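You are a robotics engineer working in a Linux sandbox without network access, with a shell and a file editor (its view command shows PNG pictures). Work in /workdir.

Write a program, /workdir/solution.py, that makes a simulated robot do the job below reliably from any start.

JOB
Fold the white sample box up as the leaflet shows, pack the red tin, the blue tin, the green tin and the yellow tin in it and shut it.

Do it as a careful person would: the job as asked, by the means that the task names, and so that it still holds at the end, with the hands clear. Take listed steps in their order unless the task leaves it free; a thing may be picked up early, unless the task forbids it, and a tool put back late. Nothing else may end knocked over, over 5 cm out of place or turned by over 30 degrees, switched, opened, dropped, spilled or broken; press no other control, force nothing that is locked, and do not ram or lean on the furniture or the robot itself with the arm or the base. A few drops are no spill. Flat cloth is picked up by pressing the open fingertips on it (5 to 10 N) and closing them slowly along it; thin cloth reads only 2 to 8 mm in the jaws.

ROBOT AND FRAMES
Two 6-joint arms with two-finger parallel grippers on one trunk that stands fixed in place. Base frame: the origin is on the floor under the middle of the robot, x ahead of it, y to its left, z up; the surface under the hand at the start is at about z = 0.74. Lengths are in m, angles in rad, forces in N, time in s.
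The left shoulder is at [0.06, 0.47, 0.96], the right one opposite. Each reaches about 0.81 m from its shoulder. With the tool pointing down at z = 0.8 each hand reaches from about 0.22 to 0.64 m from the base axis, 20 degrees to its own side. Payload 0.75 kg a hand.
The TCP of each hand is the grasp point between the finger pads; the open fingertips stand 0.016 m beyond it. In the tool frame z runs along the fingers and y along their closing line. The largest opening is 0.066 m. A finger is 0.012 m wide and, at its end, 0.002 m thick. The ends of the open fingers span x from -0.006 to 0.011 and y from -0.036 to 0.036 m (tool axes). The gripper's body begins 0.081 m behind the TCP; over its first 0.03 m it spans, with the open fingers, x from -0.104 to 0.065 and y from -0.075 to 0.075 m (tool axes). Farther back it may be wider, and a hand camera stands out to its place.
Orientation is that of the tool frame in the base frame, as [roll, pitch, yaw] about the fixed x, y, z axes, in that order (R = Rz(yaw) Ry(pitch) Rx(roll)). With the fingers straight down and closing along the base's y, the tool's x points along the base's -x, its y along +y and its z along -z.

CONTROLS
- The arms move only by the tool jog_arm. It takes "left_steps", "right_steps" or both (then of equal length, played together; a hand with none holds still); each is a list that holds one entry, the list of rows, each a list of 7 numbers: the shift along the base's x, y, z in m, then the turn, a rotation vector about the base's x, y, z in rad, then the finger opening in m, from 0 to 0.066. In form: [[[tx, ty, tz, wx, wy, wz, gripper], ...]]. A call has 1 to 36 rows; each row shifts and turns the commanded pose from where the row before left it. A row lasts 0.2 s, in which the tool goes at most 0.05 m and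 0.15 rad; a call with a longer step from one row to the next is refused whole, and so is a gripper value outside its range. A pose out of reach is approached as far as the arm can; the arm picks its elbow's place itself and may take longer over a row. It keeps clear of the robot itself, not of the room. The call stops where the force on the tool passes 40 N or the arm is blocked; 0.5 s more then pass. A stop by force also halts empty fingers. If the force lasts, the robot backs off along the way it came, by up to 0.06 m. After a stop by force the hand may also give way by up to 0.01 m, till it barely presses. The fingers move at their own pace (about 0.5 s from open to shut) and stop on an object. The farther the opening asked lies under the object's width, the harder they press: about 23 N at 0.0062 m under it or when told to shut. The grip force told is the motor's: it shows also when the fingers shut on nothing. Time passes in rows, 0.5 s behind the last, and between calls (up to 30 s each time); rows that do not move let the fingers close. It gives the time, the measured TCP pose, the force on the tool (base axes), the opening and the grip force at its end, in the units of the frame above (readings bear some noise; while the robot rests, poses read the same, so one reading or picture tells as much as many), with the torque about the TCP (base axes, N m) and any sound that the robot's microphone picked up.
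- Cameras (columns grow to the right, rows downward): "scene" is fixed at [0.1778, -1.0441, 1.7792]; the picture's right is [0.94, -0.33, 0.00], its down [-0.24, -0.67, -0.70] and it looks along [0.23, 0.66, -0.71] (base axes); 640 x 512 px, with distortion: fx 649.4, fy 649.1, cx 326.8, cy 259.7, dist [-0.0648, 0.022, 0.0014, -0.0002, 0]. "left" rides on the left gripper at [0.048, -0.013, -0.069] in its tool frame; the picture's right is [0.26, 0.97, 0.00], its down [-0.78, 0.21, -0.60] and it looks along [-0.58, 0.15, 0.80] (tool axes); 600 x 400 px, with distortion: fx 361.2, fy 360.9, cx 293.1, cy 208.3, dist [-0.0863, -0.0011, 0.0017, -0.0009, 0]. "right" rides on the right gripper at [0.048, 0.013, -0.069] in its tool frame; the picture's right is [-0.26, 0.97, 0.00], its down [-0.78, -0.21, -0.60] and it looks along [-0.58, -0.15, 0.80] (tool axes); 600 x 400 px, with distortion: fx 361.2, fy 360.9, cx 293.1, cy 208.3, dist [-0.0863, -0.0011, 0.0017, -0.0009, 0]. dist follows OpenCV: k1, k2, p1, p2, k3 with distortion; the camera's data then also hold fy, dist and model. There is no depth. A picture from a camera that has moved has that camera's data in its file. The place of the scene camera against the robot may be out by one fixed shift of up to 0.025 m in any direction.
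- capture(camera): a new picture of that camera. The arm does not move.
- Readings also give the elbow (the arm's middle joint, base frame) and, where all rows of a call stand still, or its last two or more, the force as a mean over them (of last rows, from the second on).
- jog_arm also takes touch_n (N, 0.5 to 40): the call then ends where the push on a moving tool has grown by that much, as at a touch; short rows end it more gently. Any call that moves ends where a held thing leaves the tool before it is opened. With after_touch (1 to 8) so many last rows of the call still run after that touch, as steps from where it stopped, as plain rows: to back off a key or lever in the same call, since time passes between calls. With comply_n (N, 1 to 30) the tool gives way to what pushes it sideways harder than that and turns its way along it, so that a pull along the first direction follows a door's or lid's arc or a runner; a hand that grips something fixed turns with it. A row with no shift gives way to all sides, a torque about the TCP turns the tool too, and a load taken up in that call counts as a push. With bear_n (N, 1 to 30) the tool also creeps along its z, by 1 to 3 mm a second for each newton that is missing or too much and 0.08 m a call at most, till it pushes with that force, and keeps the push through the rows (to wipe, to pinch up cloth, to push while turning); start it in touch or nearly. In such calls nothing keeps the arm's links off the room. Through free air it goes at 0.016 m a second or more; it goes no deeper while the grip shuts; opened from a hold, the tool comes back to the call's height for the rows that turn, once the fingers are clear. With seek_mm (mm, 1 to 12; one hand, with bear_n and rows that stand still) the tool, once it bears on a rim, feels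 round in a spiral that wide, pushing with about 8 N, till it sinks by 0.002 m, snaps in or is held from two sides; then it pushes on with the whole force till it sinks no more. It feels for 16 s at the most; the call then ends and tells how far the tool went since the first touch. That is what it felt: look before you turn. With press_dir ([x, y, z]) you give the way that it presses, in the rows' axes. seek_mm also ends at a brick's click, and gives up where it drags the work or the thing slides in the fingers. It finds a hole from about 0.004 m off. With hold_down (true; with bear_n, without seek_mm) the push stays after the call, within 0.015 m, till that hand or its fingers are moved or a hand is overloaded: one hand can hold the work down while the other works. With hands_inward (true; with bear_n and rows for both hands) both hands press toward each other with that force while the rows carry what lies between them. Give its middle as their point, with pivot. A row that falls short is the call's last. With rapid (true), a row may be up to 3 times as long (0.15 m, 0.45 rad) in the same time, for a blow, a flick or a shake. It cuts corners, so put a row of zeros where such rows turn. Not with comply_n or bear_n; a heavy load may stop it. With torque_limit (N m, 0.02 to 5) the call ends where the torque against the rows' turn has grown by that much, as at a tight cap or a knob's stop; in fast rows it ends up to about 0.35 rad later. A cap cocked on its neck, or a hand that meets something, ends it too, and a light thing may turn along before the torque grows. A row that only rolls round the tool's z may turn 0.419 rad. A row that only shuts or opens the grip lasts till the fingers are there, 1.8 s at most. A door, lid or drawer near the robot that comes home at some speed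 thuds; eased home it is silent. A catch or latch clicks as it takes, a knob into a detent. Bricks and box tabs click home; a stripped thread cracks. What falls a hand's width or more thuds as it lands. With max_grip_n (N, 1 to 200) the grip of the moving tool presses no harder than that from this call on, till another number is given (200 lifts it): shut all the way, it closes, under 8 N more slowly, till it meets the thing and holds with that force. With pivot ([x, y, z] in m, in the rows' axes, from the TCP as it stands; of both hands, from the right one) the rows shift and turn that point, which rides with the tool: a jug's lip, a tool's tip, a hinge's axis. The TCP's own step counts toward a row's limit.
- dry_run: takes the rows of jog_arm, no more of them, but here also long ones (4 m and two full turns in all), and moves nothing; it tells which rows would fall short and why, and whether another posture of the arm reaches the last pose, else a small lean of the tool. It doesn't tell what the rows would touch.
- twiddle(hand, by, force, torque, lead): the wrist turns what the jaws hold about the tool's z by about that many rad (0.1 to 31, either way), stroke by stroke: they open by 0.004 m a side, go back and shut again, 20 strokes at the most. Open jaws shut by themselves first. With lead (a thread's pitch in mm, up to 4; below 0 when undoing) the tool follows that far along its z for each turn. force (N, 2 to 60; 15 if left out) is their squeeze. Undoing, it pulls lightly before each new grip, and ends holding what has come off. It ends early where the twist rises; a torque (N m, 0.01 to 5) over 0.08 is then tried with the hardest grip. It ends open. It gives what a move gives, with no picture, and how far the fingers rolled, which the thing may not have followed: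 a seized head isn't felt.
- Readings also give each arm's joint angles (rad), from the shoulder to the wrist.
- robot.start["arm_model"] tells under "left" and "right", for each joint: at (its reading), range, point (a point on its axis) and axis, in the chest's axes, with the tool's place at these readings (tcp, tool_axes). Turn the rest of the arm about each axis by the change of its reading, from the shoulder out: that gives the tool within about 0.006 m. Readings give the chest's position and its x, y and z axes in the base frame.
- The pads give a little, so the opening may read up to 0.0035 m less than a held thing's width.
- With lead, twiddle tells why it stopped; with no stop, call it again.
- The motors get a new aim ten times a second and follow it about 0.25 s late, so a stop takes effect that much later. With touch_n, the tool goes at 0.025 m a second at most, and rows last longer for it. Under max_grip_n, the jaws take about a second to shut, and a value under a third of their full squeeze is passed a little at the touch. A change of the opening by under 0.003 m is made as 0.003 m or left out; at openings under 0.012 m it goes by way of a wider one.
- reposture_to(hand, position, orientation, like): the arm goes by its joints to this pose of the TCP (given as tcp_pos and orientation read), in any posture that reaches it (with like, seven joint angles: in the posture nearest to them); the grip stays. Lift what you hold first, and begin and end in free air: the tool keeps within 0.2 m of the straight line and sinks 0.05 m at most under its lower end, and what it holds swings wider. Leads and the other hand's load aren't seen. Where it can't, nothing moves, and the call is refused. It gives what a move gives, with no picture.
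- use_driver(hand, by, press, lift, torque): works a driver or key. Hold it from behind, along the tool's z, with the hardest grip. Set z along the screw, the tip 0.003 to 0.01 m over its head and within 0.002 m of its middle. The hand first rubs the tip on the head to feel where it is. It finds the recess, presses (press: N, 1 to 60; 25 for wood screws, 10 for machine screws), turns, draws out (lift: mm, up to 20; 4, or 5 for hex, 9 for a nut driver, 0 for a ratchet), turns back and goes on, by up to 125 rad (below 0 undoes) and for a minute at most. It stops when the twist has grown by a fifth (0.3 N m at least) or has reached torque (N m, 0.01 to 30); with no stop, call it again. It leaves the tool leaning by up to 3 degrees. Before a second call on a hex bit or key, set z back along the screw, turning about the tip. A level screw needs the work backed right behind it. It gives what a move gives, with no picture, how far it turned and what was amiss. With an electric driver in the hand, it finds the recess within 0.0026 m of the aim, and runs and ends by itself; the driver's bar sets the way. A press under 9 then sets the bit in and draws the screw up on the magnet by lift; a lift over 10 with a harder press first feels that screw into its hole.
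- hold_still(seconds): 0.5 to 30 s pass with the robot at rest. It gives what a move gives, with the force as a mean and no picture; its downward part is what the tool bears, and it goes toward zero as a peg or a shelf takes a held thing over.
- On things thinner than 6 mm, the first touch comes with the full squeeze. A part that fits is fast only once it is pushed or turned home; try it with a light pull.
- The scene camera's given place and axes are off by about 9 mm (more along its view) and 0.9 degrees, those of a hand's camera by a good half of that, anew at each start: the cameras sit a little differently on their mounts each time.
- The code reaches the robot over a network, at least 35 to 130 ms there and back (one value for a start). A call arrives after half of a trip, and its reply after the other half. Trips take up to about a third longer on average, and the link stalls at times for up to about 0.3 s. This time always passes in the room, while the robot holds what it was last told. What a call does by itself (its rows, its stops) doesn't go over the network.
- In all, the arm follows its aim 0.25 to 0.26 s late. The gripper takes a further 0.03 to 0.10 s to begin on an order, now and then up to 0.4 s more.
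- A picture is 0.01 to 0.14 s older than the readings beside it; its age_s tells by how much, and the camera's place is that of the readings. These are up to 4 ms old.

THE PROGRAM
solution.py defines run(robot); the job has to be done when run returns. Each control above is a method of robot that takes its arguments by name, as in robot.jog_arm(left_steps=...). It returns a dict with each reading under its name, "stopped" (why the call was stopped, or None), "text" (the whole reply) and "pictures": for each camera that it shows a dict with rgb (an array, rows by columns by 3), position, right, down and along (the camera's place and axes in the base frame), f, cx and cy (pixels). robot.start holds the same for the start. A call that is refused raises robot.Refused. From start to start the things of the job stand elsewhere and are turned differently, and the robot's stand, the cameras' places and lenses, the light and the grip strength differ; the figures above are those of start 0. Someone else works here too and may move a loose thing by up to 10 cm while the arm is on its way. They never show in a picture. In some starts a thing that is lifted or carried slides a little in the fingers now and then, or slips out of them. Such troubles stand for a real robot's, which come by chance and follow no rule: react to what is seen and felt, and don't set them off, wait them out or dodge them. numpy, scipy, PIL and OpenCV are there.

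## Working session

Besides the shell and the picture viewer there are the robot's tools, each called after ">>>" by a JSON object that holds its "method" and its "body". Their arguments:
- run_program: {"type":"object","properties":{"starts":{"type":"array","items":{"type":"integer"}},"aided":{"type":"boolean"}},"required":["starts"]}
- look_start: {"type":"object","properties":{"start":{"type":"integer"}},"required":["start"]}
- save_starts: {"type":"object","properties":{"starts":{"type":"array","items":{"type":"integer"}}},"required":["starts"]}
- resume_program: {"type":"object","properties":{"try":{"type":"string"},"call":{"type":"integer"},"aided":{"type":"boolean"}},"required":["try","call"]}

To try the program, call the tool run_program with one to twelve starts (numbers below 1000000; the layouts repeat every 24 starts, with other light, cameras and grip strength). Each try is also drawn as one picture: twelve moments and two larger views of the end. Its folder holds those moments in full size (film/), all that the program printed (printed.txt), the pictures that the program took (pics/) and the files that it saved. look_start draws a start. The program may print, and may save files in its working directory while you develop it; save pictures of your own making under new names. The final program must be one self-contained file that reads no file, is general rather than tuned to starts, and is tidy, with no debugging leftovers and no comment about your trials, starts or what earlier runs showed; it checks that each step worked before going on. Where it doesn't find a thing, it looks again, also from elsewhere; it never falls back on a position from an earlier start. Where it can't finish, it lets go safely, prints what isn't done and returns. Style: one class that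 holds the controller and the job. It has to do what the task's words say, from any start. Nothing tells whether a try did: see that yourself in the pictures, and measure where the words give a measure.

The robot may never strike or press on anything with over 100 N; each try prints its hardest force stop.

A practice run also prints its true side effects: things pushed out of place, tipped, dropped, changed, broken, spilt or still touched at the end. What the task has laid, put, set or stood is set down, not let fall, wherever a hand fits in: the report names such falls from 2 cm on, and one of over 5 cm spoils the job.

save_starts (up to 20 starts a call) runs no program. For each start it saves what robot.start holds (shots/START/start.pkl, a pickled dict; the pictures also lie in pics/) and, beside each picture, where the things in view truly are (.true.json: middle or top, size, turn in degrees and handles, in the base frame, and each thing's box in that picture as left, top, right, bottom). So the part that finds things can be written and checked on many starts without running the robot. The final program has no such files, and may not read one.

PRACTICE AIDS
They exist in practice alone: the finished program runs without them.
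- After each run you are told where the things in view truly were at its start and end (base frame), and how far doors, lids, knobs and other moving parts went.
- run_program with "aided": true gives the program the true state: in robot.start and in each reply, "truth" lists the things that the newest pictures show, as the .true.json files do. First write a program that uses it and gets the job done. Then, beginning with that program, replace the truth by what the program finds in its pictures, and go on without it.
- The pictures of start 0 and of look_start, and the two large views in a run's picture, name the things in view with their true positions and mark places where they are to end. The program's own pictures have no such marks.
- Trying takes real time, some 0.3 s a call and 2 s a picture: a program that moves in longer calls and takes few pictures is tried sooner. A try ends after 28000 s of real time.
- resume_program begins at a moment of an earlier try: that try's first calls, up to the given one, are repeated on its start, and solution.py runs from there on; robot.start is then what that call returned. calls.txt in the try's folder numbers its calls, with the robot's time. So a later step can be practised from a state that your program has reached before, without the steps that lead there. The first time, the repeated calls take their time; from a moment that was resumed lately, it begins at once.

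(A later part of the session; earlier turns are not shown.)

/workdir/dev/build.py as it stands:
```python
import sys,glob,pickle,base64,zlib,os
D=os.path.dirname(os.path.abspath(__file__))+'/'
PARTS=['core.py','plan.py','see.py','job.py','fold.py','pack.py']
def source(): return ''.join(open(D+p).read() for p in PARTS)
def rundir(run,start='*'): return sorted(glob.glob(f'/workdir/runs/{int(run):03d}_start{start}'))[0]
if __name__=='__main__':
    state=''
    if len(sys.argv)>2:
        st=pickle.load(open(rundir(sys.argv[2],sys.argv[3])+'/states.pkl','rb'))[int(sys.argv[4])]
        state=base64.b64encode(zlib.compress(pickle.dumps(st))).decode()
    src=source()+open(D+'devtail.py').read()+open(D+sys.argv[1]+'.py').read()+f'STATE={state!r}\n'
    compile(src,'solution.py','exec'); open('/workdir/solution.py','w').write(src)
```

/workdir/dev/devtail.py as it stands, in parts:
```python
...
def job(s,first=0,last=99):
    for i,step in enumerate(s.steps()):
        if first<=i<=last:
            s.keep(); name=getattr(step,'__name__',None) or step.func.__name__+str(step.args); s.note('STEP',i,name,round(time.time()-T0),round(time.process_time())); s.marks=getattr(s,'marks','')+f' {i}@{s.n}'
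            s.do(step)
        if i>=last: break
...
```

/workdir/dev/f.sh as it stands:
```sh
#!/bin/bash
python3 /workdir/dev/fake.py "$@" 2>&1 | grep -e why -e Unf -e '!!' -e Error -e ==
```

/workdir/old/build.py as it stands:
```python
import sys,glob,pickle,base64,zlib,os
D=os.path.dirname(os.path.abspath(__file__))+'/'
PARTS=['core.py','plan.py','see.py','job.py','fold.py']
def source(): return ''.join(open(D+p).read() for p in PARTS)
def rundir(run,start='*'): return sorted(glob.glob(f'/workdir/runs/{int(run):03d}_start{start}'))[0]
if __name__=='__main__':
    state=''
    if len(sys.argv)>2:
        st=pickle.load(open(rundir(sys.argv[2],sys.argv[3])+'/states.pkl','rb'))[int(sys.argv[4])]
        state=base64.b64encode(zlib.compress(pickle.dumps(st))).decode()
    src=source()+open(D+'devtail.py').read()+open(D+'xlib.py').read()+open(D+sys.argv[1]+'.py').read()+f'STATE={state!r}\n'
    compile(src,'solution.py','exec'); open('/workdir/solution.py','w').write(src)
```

View /workdir/v/a.png

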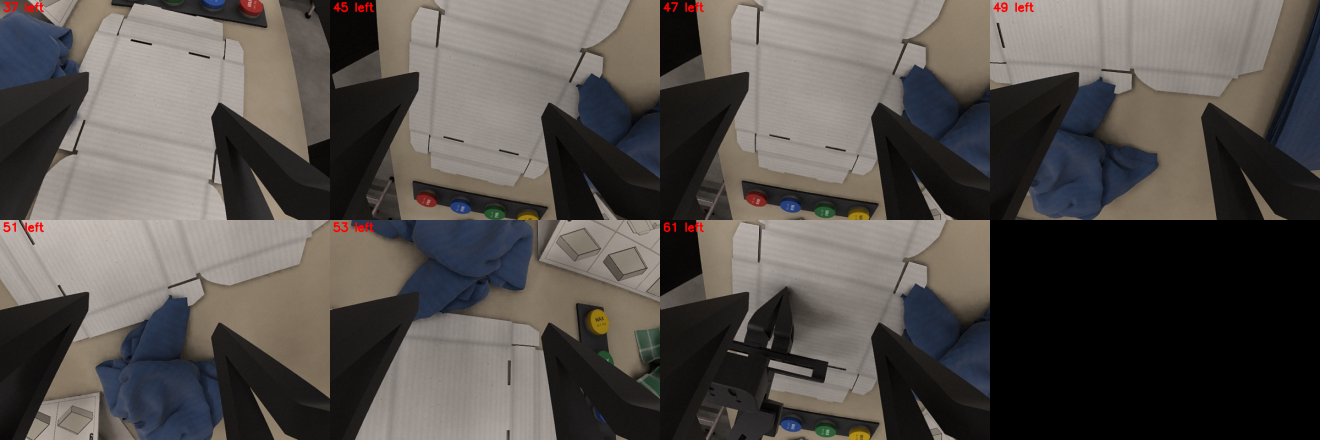

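```bash
cd /workdir/dev; cat > xa.py <<'E'
def exp(s):
    global CHEAT,MAXSTOP; CHEAT=False; MAXSTOP=10
    job(s)
E
cat fake.py | head -60; ./f.sh; python3 build.py xa; ls -d ../runs/054*
```

```text
"""dry test of an experiment with an ideal robot (no pictures)"""
import sys,pickle,numpy as np
from scipy.spatial.transform import Rotation as Ro
G={}; exec(compile(open('/workdir/solution.py').read(),'/workdir/solution.py','exec'),G)
class Fake:
    class Refused(Exception): pass
    def __init__(s): s.start={} if G['STATE'] else pickle.load(open('/workdir/shots/%s/start.pkl'%(sys.argv[1:] or ['7'])[0],'rb')); s.t=0
    def reply(s):
        r={'stopped':None,'text':'','time_s':s.t}; s.d.clicks=2
        for h in G['HANDS']:
            _,_,p,A,_=s.d.links(h,s.d.goal[h]); r[h+'_tcp_pos']=p; r[h+'_orientation']=Ro.from_matrix(A).as_euler('xyz'); r[h+'_grip_width']=s.d.grip[h]; r[h+'_joint angles']=[0]*7
            r[h+'_mean force']=r[h+'_wrist_torque']=r[h+'_wrist_force']=[0,0,0]
            if s.d.joint_room(s.d.goal[h])<0: print('   !! joint room',h,s.d.goal[h])
            g=s.d.room_gap(s.d.hand_points(s.d.tip(h,s.d.goal[h]),0)[1])
            if g<0.003: print('   !! room',h,round(g,4),s.d.n,G['rd'](s.d.inbox(s.d.tip(h,s.d.goal[h])[0])))
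        gap=s.d.arm_gap(s.d.goal,s.d.grip)
        if gap<0.004: print('   !! arm gap',round(gap,3),s.d.n)
        return r
    def jog_arm(s,**k): s.t+=0.6+0.2*len((k.get('left_steps') or k.get('right_steps'))[0]); return s.reply()
    def reposture_to(s,**k): return s.reply()
    def dry_run(s,**k): return {'text':''}
    def hold_still(s,**k): return s.reply()
    def capture(s,camera): return {'stopped':None,'pictures':PICS}
PICS=pickle.load(open('/workdir/shots/7/start.pkl','rb'))['pictures']
f=Fake(); d=G['Dev'](f); f.d=d
if not G['STATE']:
    import json,glob
    K=(sys.argv[1:] or ['7'])[0]
    B=[t for fn in glob.glob(f'/workdir/shots/{K}/pics/*.true.json') for t in (lambda j:j if isinstance(j,list) else j.get('things',j))(json.load(open(fn))) if t['name']=='white sample box'][0]
    def sight(v):
        if d.box_place[0]==0: d.box_place=np.r_[B['centre'][:2],.7415]; d.box_axes=d.turn([0,0,np.radians(B['yaw'])])
        return True
    def cloth(s,views):
        y={'2':60,'5':-80,'11':70,'15':40,'16':180,'20':100,'22':60}.get(K)
        s.cl=getattr(s,'cl',0)+1
        if y is None or s.cl>1: return np.zeros((0,3)),np.zeros(0)
        return np.array([s.at(x,y,3) for x in(120,125,130,152)]),np.array([-.01,-.005,0,.022])
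    G['Dev'].find_cloth=cloth
    G['Dev'].sight_blank=lambda s,v,t:sight(v); G['Dev'].calibrate=lambda s,v:[1]
G['Dev'].recognise=lambda *a,**k:True
TY=float((sys.argv[2:] or [-.24])[0]); TX=float((sys.argv[3:] or [.4])[0])
def st(s,v):
    for i,c in enumerate(G['TINS']): s.tins.setdefault(c,np.array([TX+.078*i,TY]))
    return {c:(1,p) for c,p in s.tins.items()}
G['Dev'].sight_tins=st; G['Dev'].has_tin=lambda s:True
if G['STATE'] and d.tr and getattr(d,'cheat',True): d.use_truth()
G['Dev'].use_truth=lambda *a,**k:None
try: G['exp'](d)
finally: print('==',getattr(d,'marks',''),d.n,round(f.t))
==  0@0 1@35 2@37 3@130 4@145 161 32
../runs/054_start1
../runs/054_start10
../runs/054_start24
../runs/054_start31
../runs/054_start36
../runs/054_start37
../runs/054_start38
../runs/054_start39
../runs/054_start40
../runs/054_start42
../runs/054_start43
../runs/054_start47
```

```bash
cd /workdir/dev; ./f.sh; ./f.sh 1 -0.22 0.32; ./f.sh 11 -0.29 0.42
```

```text
==  0@0 1@31 2@33 3@92 4@109 5@119 6@143 7@160 8@179 9@189 10@208 11@218 12@255 13@290 14@308 15@325 16@335 17@338 18@356 19@373 20@391 21@409 22@433 434 1273
==  0@0 1@33 2@36 3@96 4@114 5@124 6@148 7@165 8@183 9@193 10@212 11@222 12@259 13@298 14@316 15@333 16@343 17@346 18@364 19@381 20@399 21@417 22@441 442 1321
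==  0@0 1@33 2@35 3@123 4@139 5@149 6@173 7@190 8@209 9@219 10@238 11@248 12@285 13@320 14@338 15@355 16@365 17@368 18@386 19@403 20@421 21@439 22@463 464 1373
```

>>> {"method": "run_program", "body": {"starts": [49,51,52,53,54,56,57,59,65,68,69,70], "aided": true}}

```text
start 49: the program ran to its end; ended at 1634 s after 465 calls; force stops 0; side effects: none; picture: runs/058_start49/film.png
truly, at the start (base frame, m): white sample box middle [0.413, -0.017, 0.741], turned 22.0 degrees; red tin middle [0.554, -0.224, 0.754], turned 93.0 degrees; white sample box inside top [0.412, -0.015, 0.743], turned 22.0 degrees; blue tin middle [0.478, -0.244, 0.754], turned 102.0 degrees; green tin middle [0.403, -0.264, 0.754], turned 111.0 degrees; yellow tin middle [0.328, -0.284, 0.754], turned 120.0 degrees; white sample box back wall middle [0.375, 0.077, 0.741], turned to -0.0 degrees (shut 90.0, open 0.0); green cloth middle [0.46, -0.464, 0.758], its own corners [[0.438, -0.356, 0.741], [0.443, -0.473, 0.745], [0.451, -0.629, 0.741], [0.55, -0.395, 0.741]], 38% lying open; white sample box left back ear middle [0.273, 0.036, 0.741], turned to 0.0 degrees (shut 90.0, open 0.0); white sample box lid middle [0.34, 0.167, 0.741], turned to -0.0 degrees (shut 90.0, open 0.0); tin carrier middle [0.441, -0.254, 0.743], turned 105.0 degrees; white sample box left lid wing middle [0.244, 0.131, 0.741], turned to 0.0 degrees (shut 90.0, open 0.0); white sample box left side middle [0.31, -0.058, 0.741], turned to 0.0 degrees (shut 90.0, open 0.0); white sample box right back ear middle [0.479, 0.118, 0.741], turned to 0.0 degrees (shut 90.0, open 0.0); white sample box right lid wing middle [0.433, 0.207, 0.741], turned to 0.0 degrees (shut 90.0, open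 0.0); white sample box right side middle [0.516, 0.024, 0.741], turned to 0.0 degrees (shut 90.0, open 0.0)
truly, at the end (base frame, m): white sample box inside top [0.401, 0.0, 0.743], turned -1.0 degrees; folded blue t-shirt middle [0.487, 0.473, 0.769], turned -89.0 degrees; green cloth middle [0.46, -0.464, 0.758], its own corners [[0.438, -0.356, 0.741], [0.443, -0.473, 0.745], [0.451, -0.629, 0.741], [0.55, -0.395, 0.741]], 38% lying open; folded blue t-shirt middle [0.492, 0.477, 0.749], turned -91.0 degrees; tin carrier middle [0.441, -0.254, 0.743], turned 105.0 degrees; white sample box wall top middle [0.4, -0.08, 0.781], turned to 80.4 degrees (shut 90.0, open 0.0); white sample box front wall middle [0.4, -0.083, 0.761], turned to 89.3 degrees (shut 90.0, open 0.0); white sample box back wall middle [0.402, 0.081, 0.761], turned to 86.8 degrees (shut 90.0, open 0.0); white sample box inner wall middle [0.4, -0.076, 0.763], turned to 98.4 degrees (shut 90.0, open 0.0); white sample box lid flap middle [0.4, -0.071, 0.763], turned to 85.3 degrees (shut 90.0, open 0.0)
truly, parts that move: white sample box back wall turns from 90 (shut) to 0 (open) degrees: -0 at the start, -0.1 to 90.7 on the way, 86.8 at the end; white sample box left back ear turns from 90 (shut) to 0 (open) degrees: 0 at the start, -76.1 to 148.8 on the way, 89.3 at the end; white sample box lid turns from 90 (shut) to 0 (open) degrees: -0 at the start, -0 to 94 on the way, 94 at the end; white sample box left lid wing turns from 90 (shut) to 0 (open) degrees: 0 at the start, 0 to 160.9 on the way, 91.7 at the end; white sample box left side turns from 90 (shut) to 0 (open) degrees: 0 at the start, 0 to 159.8 on the way, 89.9 at the end; white sample box right back ear turns from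 90 (shut) to 0 (open) degrees: 0 at the start, -69.1 to 147.3 on the way, 89.3 at the end; white sample box right lid wing turns from 90 (shut) to 0 (open) degrees: 0 at the start, 0 to 169.9 on the way, 90.5 at the end; white sample box right side turns from 90 (shut) to 0 (open) degrees: 0 at the start, 0 to 157.6 on the way, 89.8 at the end
274 heard click, click
305 PERC d[0, 0] 0.2 *back=5/0 *flap=-11/1
 0@0 1@33 2@35 3@95 4@111 5@129 6@153 7@170 8@188 9@198 10@217 11@227 12@282 13@321 14@339 15@357 16@368 17@371 18@389 19@406 20@424 21@441 22@464
465  box [401, -1, 741] y-1 t0 back=87 beL=89 lid?=94 wL?=92 sL?=90 beR?=89 wR?=90 sR?=90 flap?=85 feL=90 inner=98 front=89 rim=80 feR?=90
== end @465 t=1634

start 51: the program ran to its end; ended at 1535 s after 455 calls; force stops 0; side effects: none; picture: runs/058_start51/film.png
truly, at the start (base frame, m): white sample box middle [0.464, 0.0, 0.741], turned -12.0 degrees; red tin middle [0.367, -0.243, 0.754], turned -102.0 degrees; white sample box inside top [0.464, 0.002, 0.743], turned -12.0 degrees; blue tin middle [0.445, -0.242, 0.754], turned -93.0 degrees; green tin middle [0.523, -0.242, 0.754], turned -84.0 degrees; yellow tin middle [0.601, -0.241, 0.754], turned -75.0 degrees; green cloth middle [0.51, -0.414, 0.758], its own corners [[0.488, -0.306, 0.741], [0.493, -0.423, 0.745], [0.501, -0.579, 0.741], [0.6, -0.345, 0.741]], 38% lying open; white sample box left side middle [0.355, 0.024, 0.741], turned to 0.0 degrees (shut 90.0, open 0.0); white sample box left back ear middle [0.378, 0.122, 0.741], turned to 0.0 degrees (shut 90.0, open 0.0); white sample box back wall middle [0.486, 0.099, 0.741], turned to -0.0 degrees (shut 90.0, open 0.0); tin carrier middle [0.484, -0.242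, 0.743], turned -90.0 degrees; white sample box left front ear middle [0.334, -0.076, 0.741], turned to 0.0 degrees (shut 90.0, open 0.0); white sample box left lid wing middle [0.408, 0.217, 0.741], turned to 0.0 degrees (shut 90.0, open 0.0); white sample box front wall middle [0.442, -0.099, 0.741], turned to -0.0 degrees (shut 90.0, open 0.0); white sample box lid middle [0.507, 0.193, 0.741], turned to -0.0 degrees (shut 90.0, open 0.0); white sample box wall top middle [0.437, -0.121, 0.741], turned to 0.0 degrees (shut 90.0, open 0.0)
truly, at the end (base frame, m): white sample box inside top [0.406, -0.001, 0.743], turned -1.0 degrees; green cloth middle [0.51, -0.414, 0.758], its own corners [[0.488, -0.306, 0.741], [0.493, -0.423, 0.745], [0.501, -0.579, 0.741], [0.6, -0.345, 0.741]], 38% lying open; tin carrier middle [0.484, -0.241, 0.743], turned -89.0 degrees; folded blue t-shirt middle [0.536, 0.523, 0.769], turned -89.0 degrees; folded blue t-shirt middle [0.542, 0.527, 0.749], turned -91.0 degrees; white sample box wall top middle [0.405, -0.081, 0.781], turned to 80.5 degrees (shut 90.0, open 0.0); white sample box front wall middle [0.405, -0.085, 0.761], turned to 89.3 degrees (shut 90.0, open 0.0); white sample box back wall middle [0.408, 0.08, 0.761], turned to 86.9 degrees (shut 90.0, open 0.0); white sample box inner wall middle [0.405, -0.078, 0.762], turned to 98.4 degrees (shut 90.0, open 0.0); white sample box lid flap middle [0.405, -0.073, 0.76], turned to 84.3 degrees (shut 90.0, open 0.0)
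truly, parts that move: white sample box left side turns from 90 (shut) to 0 (open) degrees: 0 at the start, 0 to 160.1 on the way, 90 at the end; white sample box left back ear turns from 90 (shut) to 0 (open) degrees: 0 at the start, -77.2 to 148.6 on the way, 89.3 at the end; white sample box back wall turns from 90 (shut) to 0 (open) degrees: -0 at the start, -0.1 to 90.7 on the way, 86.9 at the end; white sample box left front ear turns from 90 (shut) to 0 (open) degrees: 0 at the start, -77.2 to 148.2 on the way, 89.5 at the end; white sample box left lid wing turns from 90 (shut) to 0 (open) degrees: 0 at the start, 0 to 165.6 on the way, 92.1 at the end; white sample box front wall turns from 90 (shut) to 0 (open) degrees: -0 at the start, -0 to 90.6 on the way, 89.3 at the end; white sample box lid turns from 90 (shut) to 0 (open) degrees: -0 at the start, -0 to 95.2 on the way, 95.2 at the end; white sample box wall top turns from 90 (shut) to 0 (open) degrees: 0 at the start, -0.1 to 97.3 on the way, 80.5 at the end
265 heard click, click
 0@0 1@34 2@36 3@102 4@118 5@128 6@153 7@170 8@189 9@199 10@218 11@228 12@272 13@307 14@328 15@346 16@356 17@359 18@377 19@394 20@412 21@430 22@454
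455  box [406, -3, 741] y-1 t0 sL?=90 beL=89 back=87 feL=90 wL?=92 front=89 lid?=95 rim=80 inner=98 flap?=84 beR?=89 feR?=90 sR?=90 wR?=98
== end @455 t=1535

start 52: the program ran to its end; ended at 1821 s after 508 calls; force stops 0; side effects: none; picture: runs/058_start52/film.png
truly, at the start (base frame, m): white sample box middle [0.351, 0.042, 0.741], turned -1.0 degrees; red tin middle [0.317, -0.244, 0.754], turned -99.0 degrees; white sample box inside top [0.351, 0.044, 0.743], turned -1.0 degrees; blue tin middle [0.395, -0.24, 0.754], turned -90.0 degrees; green tin middle [0.473, -0.236, 0.754], turned -81.0 degrees; yellow tin middle [0.551, -0.231, 0.754], turned -72.0 degrees; green cloth middle [0.46, -0.414, 0.758], its own corners [[0.438, -0.306, 0.741], [0.443, -0.423, 0.745], [0.451, -0.579, 0.741], [0.55, -0.345, 0.741]], 38% lying open; tin carrier middle [0.434, -0.238, 0.743], turned -87.0 degrees; white sample box left side middle [0.24, 0.044, 0.741], turned to 0.0 degrees (shut 90.0, open 0.0); white sample box inner wall middle [0.348, -0.104, 0.741], turned to -0.0 degrees (shut 90.0, open 0.0); white sample box left front ear middle [0.238, -0.058, 0.741], turned to 0.0 degrees (shut 90.0, open 0.0); white sample box front wall middle [0.349, -0.059, 0.741], turned to -0.0 degrees (shut 90.0, open 0.0); white sample box left back ear middle [0.242, 0.145, 0.741], turned to 0.0 degrees (shut 90.0, open 0.0); white sample box wall top middle [0.348, -0.082, 0.741], turned to -0.0 degrees (shut 90.0, open 0.0); white sample box back wall middle [0.353, 0.144, 0.741], turned to -0.0 degrees (shut 90.0, open 0.0); white sample box right front ear middle [0.46, -0.062, 0.741], turned to -0.0 degrees (shut 90.0, open 0.0)
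truly, at the end (base frame, m): white sample box inside top [0.396, -0.002, 0.743], turned 1.0 degrees; green cloth middle [0.46, -0.414, 0.758], its own corners [[0.438, -0.306, 0.741], [0.443, -0.423, 0.745], [0.451, -0.579, 0.741], [0.55, -0.345, 0.741]], 38% lying open; folded blue t-shirt middle [0.486, 0.523, 0.769], turned -89.0 degrees; tin carrier middle [0.434, -0.238, 0.743], turned -87.0 degrees; folded blue t-shirt middle [0.492, 0.527, 0.749], turned -91.0 degrees; white sample box wall top middle [0.397, -0.082, 0.781], turned to 79.9 degrees (shut 90.0, open 0.0); white sample box back wall middle [0.394, 0.079, 0.761], turned to 86.9 degrees (shut 90.0, open 0.0); white sample box front wall middle [0.397, -0.085, 0.761], turned to 89.3 degrees (shut 90.0, open 0.0); white sample box inner wall middle [0.397, -0.078, 0.763], turned to 98.9 degrees (shut 90.0, open 0.0); white sample box lid flap middle [0.397, -0.074, 0.762], turned to 84.9 degrees (shut 90.0, open 0.0); leaflet middle [0.733, -0.335, 0.873], turned -96.0 degrees
truly, parts that move: white sample box left side turns from 90 (shut) to 0 (open) degrees: 0 at the start, 0 to 159.8 on the way, 90 at the end; white sample box inner wall turns from 90 (shut) to 0 (open) degrees: -0 at the start, -0 to 110.1 on the way, 98.9 at the end; white sample box left front ear turns from 90 (shut) to 0 (open) degrees: 0 at the start, -76.1 to 149.8 on the way, 89.5 at the end; white sample box front wall turns from 90 (shut) to 0 (open) degrees: -0 at the start, -0.1 to 90.4 on the way, 89.3 at the end; white sample box left back ear turns from 90 (shut) to 0 (open) degrees: 0 at the start, -76 to 149.1 on the way, 89.3 at the end; white sample box wall top turns from 90 (shut) to 0 (open) degrees: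 -0 at the start, -0 to 97.8 on the way, 79.9 at the end; white sample box back wall turns from 90 (shut) to 0 (open) degrees: -0 at the start, -0 to 90.7 on the way, 86.9 at the end; white sample box right front ear turns from 90 (shut) to 0 (open) degrees: -0 at the start, -64.3 to 146.3 on the way, 89.5 at the end
167 LETGO the left side does not come off the table []
317 heard click, click
 0@0 1@32 2@34 3@93 4@117 5@185 6@209 7@226 8@244 9@254 10@273 11@283 12@324 13@363 14@381 15@399 16@409 17@412 18@430 19@447 20@465 21@483 22@507
508  box [396, -3, 741] y1 t0 sL?=90 inner=99 feL=90 front=89 beL=89 rim=80 back=87 feR?=90 sR?=90 flap?=85 lid?=94 wL?=98 wR?=99 beR?=89
== end @508 t=1821

start 53: the program ran to its end; ended at 1715 s after 490 calls; force stops 1, the hardest at 40 N; side effects: none; picture: runs/058_start53/film.png
truly, at the start (base frame, m): white sample box middle [0.45, 0.019, 0.743], turned 19.0 degrees; red tin middle [0.548, -0.272, 0.754], turned 68.0 degrees; white sample box inside top [0.449, 0.021, 0.744], turned 19.0 degrees; blue tin middle [0.471, -0.258, 0.754], turned 77.0 degrees; green tin middle [0.394, -0.244, 0.754], turned 86.0 degrees; yellow tin middle [0.318, -0.23, 0.754], turned 95.0 degrees; green cloth middle [0.46, -0.464, 0.758], its own corners [[0.438, -0.356, 0.741], [0.443, -0.473, 0.745], [0.451, -0.629, 0.741], [0.55, -0.395, 0.741]], 38% lying open; tin carrier middle [0.433, -0.251, 0.743], turned 80.0 degrees; white sample box left back ear middle [0.312, 0.077, 0.742], turned to 0.2 degrees (shut 90.0, open 0.0); white sample box left side middle [0.345, -0.018, 0.742], turned to 0.0 degrees (shut 90.0, open 0.0); white sample box left lid wing middle [0.287, 0.174, 0.742], turned to 0.1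 degrees (shut 90.0, open 0.0); white sample box back wall middle [0.416, 0.115, 0.742], turned to 0.1 degrees (shut 90.0, open 0.0); white sample box lid middle [0.384, 0.205, 0.742], turned to 0.2 degrees (shut 90.0, open 0.0); white sample box left front ear middle [0.379, -0.114, 0.743], turned to -0.0 degrees (shut 90.0, open 0.0); white sample box inner wall middle [0.498, -0.119, 0.743], turned to -0.0 degrees (shut 90.0, open 0.0); white sample box front wall middle [0.483, -0.076, 0.743], turned to -0.1 degrees (shut 90.0, open 0.0)
truly, at the end (base frame, m): white sample box inside top [0.407, -0.006, 0.743], turned 1.0 degrees; folded blue t-shirt middle [0.486, 0.473, 0.769], turned -89.0 degrees; green cloth middle [0.46, -0.464, 0.758], its own corners [[0.438, -0.356, 0.741], [0.443, -0.473, 0.745], [0.451, -0.629, 0.741], [0.55, -0.395, 0.741]], 38% lying open; folded blue t-shirt middle [0.492, 0.477, 0.749], turned -91.0 degrees; tin carrier middle [0.433, -0.251, 0.743], turned 80.0 degrees; white sample box wall top middle [0.409, -0.087, 0.781], turned to 79.4 degrees (shut 90.0, open 0.0); white sample box front wall middle [0.409, -0.09, 0.761], turned to 89.4 degrees (shut 90.0, open 0.0); white sample box inner wall middle [0.409, -0.083, 0.763], turned to 99.4 degrees (shut 90.0, open 0.0); white sample box back wall middle [0.405, 0.074, 0.761], turned to 87.0 degrees (shut 90.0, open 0.0); white sample box lid flap middle [0.409, -0.078, 0.759], turned to 84.0 degrees (shut 90.0, open 0.0)
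truly, parts that move: white sample box left back ear turns from 90 (shut) to 0 (open) degrees: 0.2 at the start, -75.4 to 149.2 on the way, 89.3 at the end; white sample box left side turns from 90 (shut) to 0 (open) degrees: 0 at the start, 0 to 159.6 on the way, 90 at the end; white sample box left lid wing turns from 90 (shut) to 0 (open) degrees: 0.1 at the start, 0.1 to 172 on the way, 96.9 at the end; white sample box back wall turns from 90 (shut) to 0 (open) degrees: 0.1 at the start, -0 to 90.7 on the way, 87 at the end; white sample box lid turns from 90 (shut) to 0 (open) degrees: 0.2 at the start, -0.1 to 95.5 on the way, 95.5 at the end; white sample box left front ear turns from 90 (shut) to 0 (open) degrees: -0 at the start, -75.4 to 148.9 on the way, 89.5 at the end; white sample box inner wall turns from 90 (shut) to 0 (open) degrees: -0 at the start, -0.3 to 108.9 on the way, 99.4 at the end; white sample box front wall turns from 90 (shut) to 0 (open) degrees: -0.1 at the start, -2.1 to 90.5 on the way, 89.4 at the end
119 STOP row 19 (right hand): the force on the tool passed
301 heard click, click
 0@0 1@33 2@35 3@102 4@134 5@168 6@193 7@210 8@228 9@238 10@257 11@267 12@308 13@343 14@362 15@380 16@390 17@393 18@411 19@430 20@448 21@465 22@489
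490  box [407, -8, 741] y1 t0 beL=89 sL?=90 wL?=97 back=87 lid?=96 feL=90 inner=99 front=89 flap?=84 wR?=96 beR?=89 sR?=90 feR?=90 rim=79
== end @490 t=1715

start 54: the program ran to its end; ended at 1722 s after 491 calls; force stops 3, the hardest at 40 N; side effects: none; picture: runs/058_start54/film.png
truly, at the start (base frame, m): white sample box middle [0.435, 0.024, 0.741], turned 12.0 degrees; red tin middle [0.367, -0.236, 0.754], turned -109.0 degrees; white sample box inside top [0.435, 0.026, 0.743], turned 12.0 degrees; blue tin middle [0.445, -0.246, 0.754], turned -100.0 degrees; green tin middle [0.522, -0.257, 0.754], turned -91.0 degrees; yellow tin middle [0.599, -0.267, 0.754], turned -82.0 degrees; white sample box left side middle [0.326, 0.002, 0.741], turned to 0.0 degrees (shut 90.0, open 0.0); green cloth middle [0.46, -0.464, 0.758], its own corners [[0.438, -0.356, 0.741], [0.443, -0.473, 0.745], [0.451, -0.629, 0.741], [0.55, -0.396, 0.741]], 38% lying open; white sample box left front ear middle [0.347, -0.098, 0.741], turned to -0.0 degrees (shut 90.0, open 0.0); white sample box left back ear middle [0.307, 0.101, 0.741], turned to 0.0 degrees (shut 90.0, open 0.0); tin carrier middle [0.483, -0.252, 0.743], turned -97.0 degrees; white sample box front wall middle [0.456, -0.075, 0.741], turned to -0.0 degrees (shut 90.0, open 0.0); white sample box back wall middle [0.415, 0.124, 0.741], turned to -0.0 degrees (shut 90.0, open 0.0); white sample box wall top middle [0.46, -0.097, 0.741], turned to -0.0 degrees (shut 90.0, open 0.0); white sample box left lid wing middle [0.296, 0.2, 0.741], turned to 0.0 degrees (shut 90.0, open 0.0); white sample box inner wall middle [0.465, -0.119, 0.741], turned to -0.0 degrees (shut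 90.0, open 0.0)
truly, at the end (base frame, m): white sample box inside top [0.402, 0.004, 0.743], turned 2.0 degrees; green cloth middle [0.46, -0.464, 0.758], its own corners [[0.438, -0.356, 0.741], [0.443, -0.473, 0.745], [0.451, -0.629, 0.741], [0.55, -0.396, 0.741]], 38% lying open; folded blue t-shirt middle [0.487, 0.473, 0.769], turned -89.0 degrees; folded blue t-shirt middle [0.492, 0.477, 0.749], turned -91.0 degrees; tin carrier middle [0.483, -0.252, 0.743], turned -97.0 degrees; white sample box wall top middle [0.404, -0.077, 0.781], turned to 80.5 degrees (shut 90.0, open 0.0); white sample box back wall middle [0.4, 0.085, 0.761], turned to 86.8 degrees (shut 90.0, open 0.0); white sample box front wall middle [0.404, -0.08, 0.761], turned to 89.3 degrees (shut 90.0, open 0.0); white sample box inner wall middle [0.404, -0.073, 0.762], turned to 98.3 degrees (shut 90.0, open 0.0); white sample box lid flap middle [0.404, -0.068, 0.762], turned to 85.1 degrees (shut 90.0, open 0.0)
truly, parts that move: white sample box left side turns from 90 (shut) to 0 (open) degrees: 0 at the start, 0 to 159.5 on the way, 90 at the end; white sample box left front ear turns from 90 (shut) to 0 (open) degrees: -0 at the start, -72.5 to 148.8 on the way, 89.5 at the end; white sample box left back ear turns from 90 (shut) to 0 (open) degrees: 0 at the start, -75.3 to 149.4 on the way, 89.3 at the end; white sample box front wall turns from 90 (shut) to 0 (open) degrees: -0 at the start, -0.1 to 90.4 on the way, 89.3 at the end; white sample box back wall turns from 90 (shut) to 0 (open) degrees: -0 at the start, -0 to 90.7 on the way, 86.8 at the end; white sample box wall top turns from 90 (shut) to 0 (open) degrees: -0 at the start, -0 to 97.9 on the way, 80.5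 at the end; white sample box left lid wing turns from 90 (shut) to 0 (open) degrees: 0 at the start, 0 to 172 on the way, 90.7 at the end; white sample box inner wall turns from 90 (shut) to 0 (open) degrees: -0 at the start, -0 to 110.7 on the way, 98.3 at the end
107 STOP row 15 (right hand): the force on the tool passed
116 STOP row 14 (right hand): the force on the tool passed
126 STOP row 19 (right hand): the force on the tool passed
292 heard click, click
 0@0 1@33 2@36 3@97 4@143 5@153 6@177 7@194 8@219 9@229 10@248 11@258 12@299 13@339 14@362 15@380 16@392 17@395 18@413 19@430 20@448 21@466 22@490
491  box [402, 2, 741] y2 t0 sL?=90 feL=90 beL=89 front=89 back=87 rim=80 wL?=91 inner=98 flap?=85 lid?=94 wR?=97 beR?=89 sR?=90 feR?=90
== end @491 t=1722

start 56: the program ran to its end; ended at 1643 s after 461 calls; force stops 0; side effects: none; picture: runs/058_start56/film.png
truly, at the start (base frame, m): white sample box middle [0.403, -0.034, 0.741], turned 12.0 degrees; red tin middle [0.358, -0.271, 0.754], turned -98.0 degrees; white sample box inside top [0.403, -0.032, 0.743], turned 12.0 degrees; blue tin middle [0.436, -0.266, 0.754], turned -89.0 degrees; green tin middle [0.514, -0.261, 0.754], turned -80.0 degrees; yellow tin middle [0.592, -0.256, 0.754], turned -71.0 degrees; tin carrier middle [0.475, -0.264, 0.743], turned -86.0 degrees; white sample box inner wall middle [0.434, -0.177, 0.741], turned to 0.0 degrees (shut 90.0, open 0.0); green cloth middle [0.46, -0.464, 0.758], its own corners [[0.438, -0.356, 0.741], [0.443, -0.473, 0.745], [0.451, -0.629, 0.741], [0.55, -0.396, 0.741]], 38% lying open; white sample box left front ear middle [0.317, -0.158, 0.741], turned to 0.0 degrees (shut 90.0, open 0.0); white sample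 box wall top middle [0.43, -0.155, 0.741], turned to -0.0 degrees (shut 90.0, open 0.0); white sample box front wall middle [0.425, -0.133, 0.741], turned to -0.0 degrees (shut 90.0, open 0.0); white sample box left back ear middle [0.274, 0.041, 0.741], turned to 0.0 degrees (shut 90.0, open 0.0); white sample box left side middle [0.295, -0.058, 0.741], turned to 0.0 degrees (shut 90.0, open 0.0); white sample box back wall middle [0.382, 0.065, 0.741], turned to -0.0 degrees (shut 90.0, open 0.0); white sample box left lid wing middle [0.262, 0.14, 0.741], turned to 0.0 degrees (shut 90.0, open 0.0)
truly, at the end (base frame, m): white sample box middle [0.391, -0.001, 0.741], turned 1.0 degrees; white sample box inside top [0.391, 0.001, 0.743], turned 1.0 degrees; folded blue t-shirt middle [0.487, 0.473, 0.769], turned -89.0 degrees; green cloth middle [0.46, -0.464, 0.758], its own corners [[0.438, -0.356, 0.741], [0.443, -0.473, 0.745], [0.451, -0.629, 0.741], [0.55, -0.396, 0.741]], 38% lying open; folded blue t-shirt middle [0.492, 0.477, 0.749], turned -91.0 degrees; tin carrier middle [0.475, -0.264, 0.743], turned -86.0 degrees; white sample box wall top middle [0.393, -0.08, 0.781], turned to 80.8 degrees (shut 90.0, open 0.0); white sample box back wall middle [0.39, 0.082, 0.761], turned to 86.9 degrees (shut 90.0, open 0.0); white sample box front wall middle [0.393, -0.083, 0.761], turned to 89.3 degrees (shut 90.0, open 0.0); white sample box inner wall middle [0.393, -0.076, 0.762], turned to 98.0 degrees (shut 90.0, open 0.0); white sample box lid flap middle [0.393, -0.071, 0.759], turned to 83.9 degrees (shut 90.0, open 0.0)
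truly, parts that move: white sample box inner wall turns from 90 (shut) to 0 (open) degrees: 0 at the start, 0 to 110.3 on the way, 98 at the end; white sample box left front ear turns from 90 (shut) to 0 (open) degrees: 0 at the start, -75.2 to 148.4 on the way, 89.5 at the end; white sample box wall top turns from 90 (shut) to 0 (open) degrees: -0 at the start, -0 to 97.9 on the way, 80.8 at the end; white sample box front wall turns from 90 (shut) to 0 (open) degrees: -0 at the start, -0.1 to 90.5 on the way, 89.3 at the end; white sample box left back ear turns from 90 (shut) to 0 (open) degrees: 0 at the start, -75.2 to 149.3 on the way, 89.3 at the end; white sample box left side turns from 90 (shut) to 0 (open) degrees: 0 at the start, 0 to 159.5 on the way, 90.1 at the end; white sample box back wall turns from 90 (shut) to 0 (open) degrees: -0 at the start, -0 to 90.7 on the way, 86.9 at the end; white sample box left lid wing turns from 90 (shut) to 0 (open) degrees: 0 at the start, 0 to 172 on the way, 94.1 at the end
256 heard click, click
 0@0 1@35 2@37 3@98 4@114 5@124 6@148 7@165 8@183 9@193 10@212 11@222 12@263 13@307 14@330 15@350 16@362 17@365 18@383 19@400 20@418 21@436 22@460
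461  box [391, -1, 741] y1 t0 inner=98 feL=90 rim=81 front=89 beL=89 sL?=90 back=87 wL?=94 lid?=96 flap?=84 wR?=91 beR?=89 sR?=90 feR?=90
== end @461 t=1643

start 57: the program ran to its end; ended at 1653 s after 471 calls; force stops 0; side effects: none; picture: runs/058_start57/film.png
truly, at the start (base frame, m): white sample box middle [0.477, 0.01, 0.741], turned -22.0 degrees; red tin middle [0.429, -0.239, 0.754], turned -103.0 degrees; white sample box inside top [0.477, 0.011, 0.743], turned -22.0 degrees; blue tin middle [0.507, -0.24, 0.754], turned -94.0 degrees; green tin middle [0.585, -0.241, 0.754], turned -85.0 degrees; yellow tin middle [0.663, -0.242, 0.754], turned -76.0 degrees; white sample box left side middle [0.374, 0.051, 0.741], turned to 0.0 degrees (shut 90.0, open 0.0); white sample box left back ear middle [0.411, 0.144, 0.741], turned to 0.0 degrees (shut 90.0, open 0.0); white sample box left front ear middle [0.336, -0.044, 0.741], turned to 0.0 degrees (shut 90.0, open 0.0); white sample box inner wall middle [0.422, -0.127, 0.741], turned to -0.0 degrees (shut 90.0, open 0.0); white sample box back wall middle [0.514, 0.104, 0.741], turned to -0.0 degrees (shut 90.0, open 0.0); white sample box front wall middle [0.439, -0.084, 0.741], turned to -0.0 degrees (shut 90.0, open 0.0); tin carrier middle [0.546, -0.24, 0.743], turned -91.0 degrees; white sample box wall top middle [0.431, -0.106, 0.741], turned to -0.0 degrees (shut 90.0, open 0.0); white sample box left lid wing middle [0.457, 0.233, 0.741], turned to 0.0 degrees (shut 90.0, open 0.0); white sample box right front ear middle [0.542, -0.127, 0.741], turned to -0.0 degrees (shut 90.0, open 0.0)
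truly, at the end (base frame, m): white sample box inside top [0.392, 0.005, 0.743], turned 1.0 degrees; green cloth middle [0.56, -0.464, 0.758], its own corners [[0.538, -0.356, 0.741], [0.543, -0.473, 0.745], [0.551, -0.629, 0.741], [0.65, -0.396, 0.741]], 38% lying open; folded blue t-shirt middle [0.587, 0.472, 0.769], turned -89.0 degrees; tin carrier middle [0.546, -0.24, 0.743], turned -91.0 degrees; folded blue t-shirt middle [0.592, 0.477, 0.749], turned -91.0 degrees; white sample box wall top middle [0.394, -0.076, 0.781], turned to 80.8 degrees (shut 90.0, open 0.0); white sample box back wall middle [0.391, 0.086, 0.761], turned to 87.0 degrees (shut 90.0, open 0.0); white sample box front wall middle [0.394, -0.079, 0.761], turned to 89.3 degrees (shut 90.0, open 0.0); white sample box inner wall middle [0.393, -0.072, 0.762], turned to 98.0 degrees (shut 90.0, open 0.0); white sample box lid flap middle [0.393, -0.067, 0.759], turned to 84.2 degrees (shut 90.0, open 0.0)
truly, parts that move: white sample box left side turns from 90 (shut) to 0 (open) degrees: 0 at the start, 0 to 160 on the way, 90.2 at the end; white sample box left back ear turns from 90 (shut) to 0 (open) degrees: 0 at the start, -76.7 to 149 on the way, 89.3 at the end; white sample box left front ear turns from 90 (shut) to 0 (open) degrees: 0 at the start, -76.7 to 148.3 on the way, 89.5 at the end; white sample box inner wall turns from 90 (shut) to 0 (open) degrees: -0 at the start, -0 to 109.5 on the way, 98 at the end; white sample box back wall turns from 90 (shut) to 0 (open) degrees: -0 at the start, -0 to 90.7 on the way, 87 at the end; white sample box front wall turns from 90 (shut) to 0 (open) degrees: -0 at the start, -0.1 to 90.1 on the way, 89.3 at the end; white sample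 box wall top turns from 90 (shut) to 0 (open) degrees: -0 at the start, -0 to 96.9 on the way, 80.8 at the end; white sample box left lid wing turns from 90 (shut) to 0 (open) degrees: 0 at the start, 0 to 172 on the way, 97.9 at the end
271 heard click, click
 0@0 1@31 2@37 3@104 4@120 5@130 6@155 7@172 8@191 9@201 10@227 11@237 12@278 13@318 14@341 15@361 16@373 17@376 18@394 19@411 20@429 21@446 22@470
471  box [392, 3, 741] y1 t0 sL?=90 beL=89 feL=90 inner=98 back=87 front=89 rim=81 wL?=98 feR?=90 lid?=95 flap?=84 sR?=90 beR?=89 wR?=99
== end @471 t=1653

start 59: the program ran to its end; ended at 1808 s after 524 calls; force stops 3, the hardest at 40 N; side effects: none; picture: runs/058_start59/film.png
truly, at the start (base frame, m): white sample box middle [0.433, 0.001, 0.742], turned -27.0 degrees; red tin middle [0.57, -0.244, 0.754], turned 84.0 degrees; white sample box inside top [0.434, 0.002, 0.744], turned -27.0 degrees; blue tin middle [0.492, -0.252, 0.754], turned 93.0 degrees; green tin middle [0.415, -0.26, 0.754], turned 102.0 degrees; yellow tin middle [0.337, -0.268, 0.754], turned 111.0 degrees; green cloth middle [0.46, -0.464, 0.758], its own corners [[0.438, -0.356, 0.741], [0.443, -0.473, 0.745], [0.451, -0.629, 0.741], [0.55, -0.396, 0.741]], 38% lying open; tin carrier middle [0.454, -0.256, 0.743], turned 96.0 degrees; white sample box left side middle [0.334, 0.051, 0.742], turned to 0.2 degrees (shut 90.0, open 0.0); white sample box left front ear middle [0.288, -0.041, 0.742], turned to 0.5 degrees (shut 90.0, open 0.0); white sample box inner wall middle [0.367, -0.13, 0.742], turned to 0.0 degrees (shut 90.0, open 0.0); white sample box right front ear middle [0.486, -0.141, 0.742], turned to -0.1 degrees (shut 90.0,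 open 0.0); white sample box front wall middle [0.388, -0.09, 0.742], turned to 0.1 degrees (shut 90.0, open 0.0); white sample box wall top middle [0.377, -0.11, 0.742], turned to 0.0 degrees (shut 90.0, open 0.0); white sample box left back ear middle [0.379, 0.14, 0.742], turned to -0.0 degrees (shut 90.0, open 0.0); white sample box back wall middle [0.479, 0.091, 0.742], turned to -0.4 degrees (shut 90.0, open 0.0)
truly, at the end (base frame, m): white sample box middle [0.399, -0.007, 0.741], turned 0.0 degrees; red tin middle [0.361, 0.025, 0.751], turned 150.0 degrees; white sample box inside top [0.399, -0.005, 0.743], turned 0.0 degrees; blue tin middle [0.44, 0.023, 0.751], turned 156.0 degrees; green tin middle [0.415, -0.26, 0.754], turned 102.0 degrees; yellow tin middle [0.337, -0.268, 0.754], turned 111.0 degrees; tin carrier middle [0.454, -0.256, 0.743], turned 96.0 degrees; white sample box wall top middle [0.4, -0.085, 0.781], turned to 81.0 degrees (shut 90.0, open 0.0); white sample box front wall middle [0.4, -0.089, 0.761], turned to 89.3 degrees (shut 90.0, open 0.0); white sample box inner wall middle [0.4, -0.082, 0.762], turned to 97.8 degrees (shut 90.0, open 0.0); green cloth middle [0.46, -0.464, 0.758], its own corners [[0.438, -0.356, 0.741], [0.443, -0.473, 0.745], [0.451, -0.629, 0.741], [0.55, -0.396, 0.741]], 38% lying open; white sample box left lid wing middle [0.314, 0.149, 0.829], turned to 99.1 degrees (shut 90.0, open 0.0); white sample box lid flap middle [0.398, 0.202, 0.89], turned to 65.7 degrees (shut 90.0, open 0.0); white sample box lid middle [0.399, 0.159, 0.818], turned to 22.1 degrees (shut 90.0, open 0.0); white sample box left back ear middle [0.33, 0.073, 0.761], turned to 85.1 degrees (shut 90.0, open 0.0); white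 sample box left side middle [0.308, -0.007, 0.761], turned to 90.1 degrees (shut 90.0, open 0.0)
truly, parts that move: white sample box left side turns from 90 (shut) to 0 (open) degrees: 0.2 at the start, 0.2 to 159.1 on the way, 90.1 at the end; white sample box left front ear turns from 90 (shut) to 0 (open) degrees: 0.5 at the start, -74 to 148 on the way, 89.5 at the end; white sample box inner wall turns from 90 (shut) to 0 (open) degrees: 0 at the start, 0 to 101.8 on the way, 97.8 at the end; white sample box right front ear turns from 90 (shut) to 0 (open) degrees: -0.1 at the start, -64.2 to 148 on the way, 89.5 at the end; white sample box front wall turns from 90 (shut) to 0 (open) degrees: 0.1 at the start, -0 to 90.3 on the way, 89.3 at the end; white sample box wall top turns from 90 (shut) to 0 (open) degrees: 0 at the start, 0 to 97.7 on the way, 81 at the end; white sample box left back ear turns from 90 (shut) to 0 (open) degrees: -0 at the start, -73.9 to 149.4 on the way, 85.1 at the end; white sample box back wall turns from 90 (shut) to 0 (open) degrees: -0.4 at the start, -1.3 to 90.6 on the way, 27.6 at the end
73 STOP row 4 (right hand): the force on the tool passed 
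105 STOP row 5 (left hand): the force on the tool passed i
149 STOP row 5 (right hand): the force on the tool passed 
373 heard click, click
Traceback (most recent call last): 2002, in run 2007, in exp 1998, in job 1864, in do 1756, in pack_tin 1707, in pick_tin 316, in move 234, in drive 247, in play 1910, in call
SystemError: real time

 0@0 1@31 2@33 3@203 4@226 5@236 6@261 7@278 8@297 9@307 10@326 11@336 12@380 13@420 14@443 15@465 16@477 17@480 18@500 19@517
524  box [399, -7, 741] y0 t0 sL?=90 feL=90 inner=98 feR=90 front=89 rim=81 beL?=85 back?=28 wL=99 flap=66 lid=22 beR?=84 sR?=90 wR?=99
== end @524 t=1808

start 65: the program ran to its end; ended at 1812 s after 504 calls; force stops 3, the hardest at 40 N; side effects: none; picture: runs/058_start65/film.png
truly, at the start (base frame, m): white sample box middle [0.428, 0.016, 0.741], turned -15.0 degrees; red tin middle [0.389, -0.212, 0.754], turned -105.0 degrees; white sample box inside top [0.428, 0.017, 0.743], turned -15.0 degrees; blue tin middle [0.467, -0.217, 0.754], turned -96.0 degrees; green tin middle [0.545, -0.221, 0.754], turned -87.0 degrees; yellow tin middle [0.623, -0.226, 0.754], turned -78.0 degrees; white sample box left side middle [0.32, 0.044, 0.741], turned to 0.0 degrees (shut 90.0, open 0.0); tin carrier middle [0.506, -0.219, 0.743], turned -93.0 degrees; green cloth middle [0.51, -0.414, 0.758], its own corners [[0.488, -0.306, 0.741], [0.493, -0.423, 0.745], [0.501, -0.579, 0.741], [0.6, -0.346, 0.741]], 38% lying open; white sample box left front ear middle [0.294, -0.055, 0.741], turned to 0.0 degrees (shut 90.0, open 0.0); white sample box front wall middle [0.402, -0.082, 0.741], turned to -0.0 degrees (shut 90.0, open 0.0); white sample box left back ear middle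 [0.346, 0.141, 0.741], turned to 0.0 degrees (shut 90.0, open 0.0); white sample box wall top middle [0.396, -0.104, 0.741], turned to -0.0 degrees (shut 90.0, open 0.0); white sample box back wall middle [0.454, 0.114, 0.741], turned to -0.0 degrees (shut 90.0, open 0.0); white sample box inner wall middle [0.39, -0.126, 0.741], turned to 0.0 degrees (shut 90.0, open 0.0); white sample box right front ear middle [0.509, -0.112, 0.741], turned to 0.0 degrees (shut 90.0, open 0.0)
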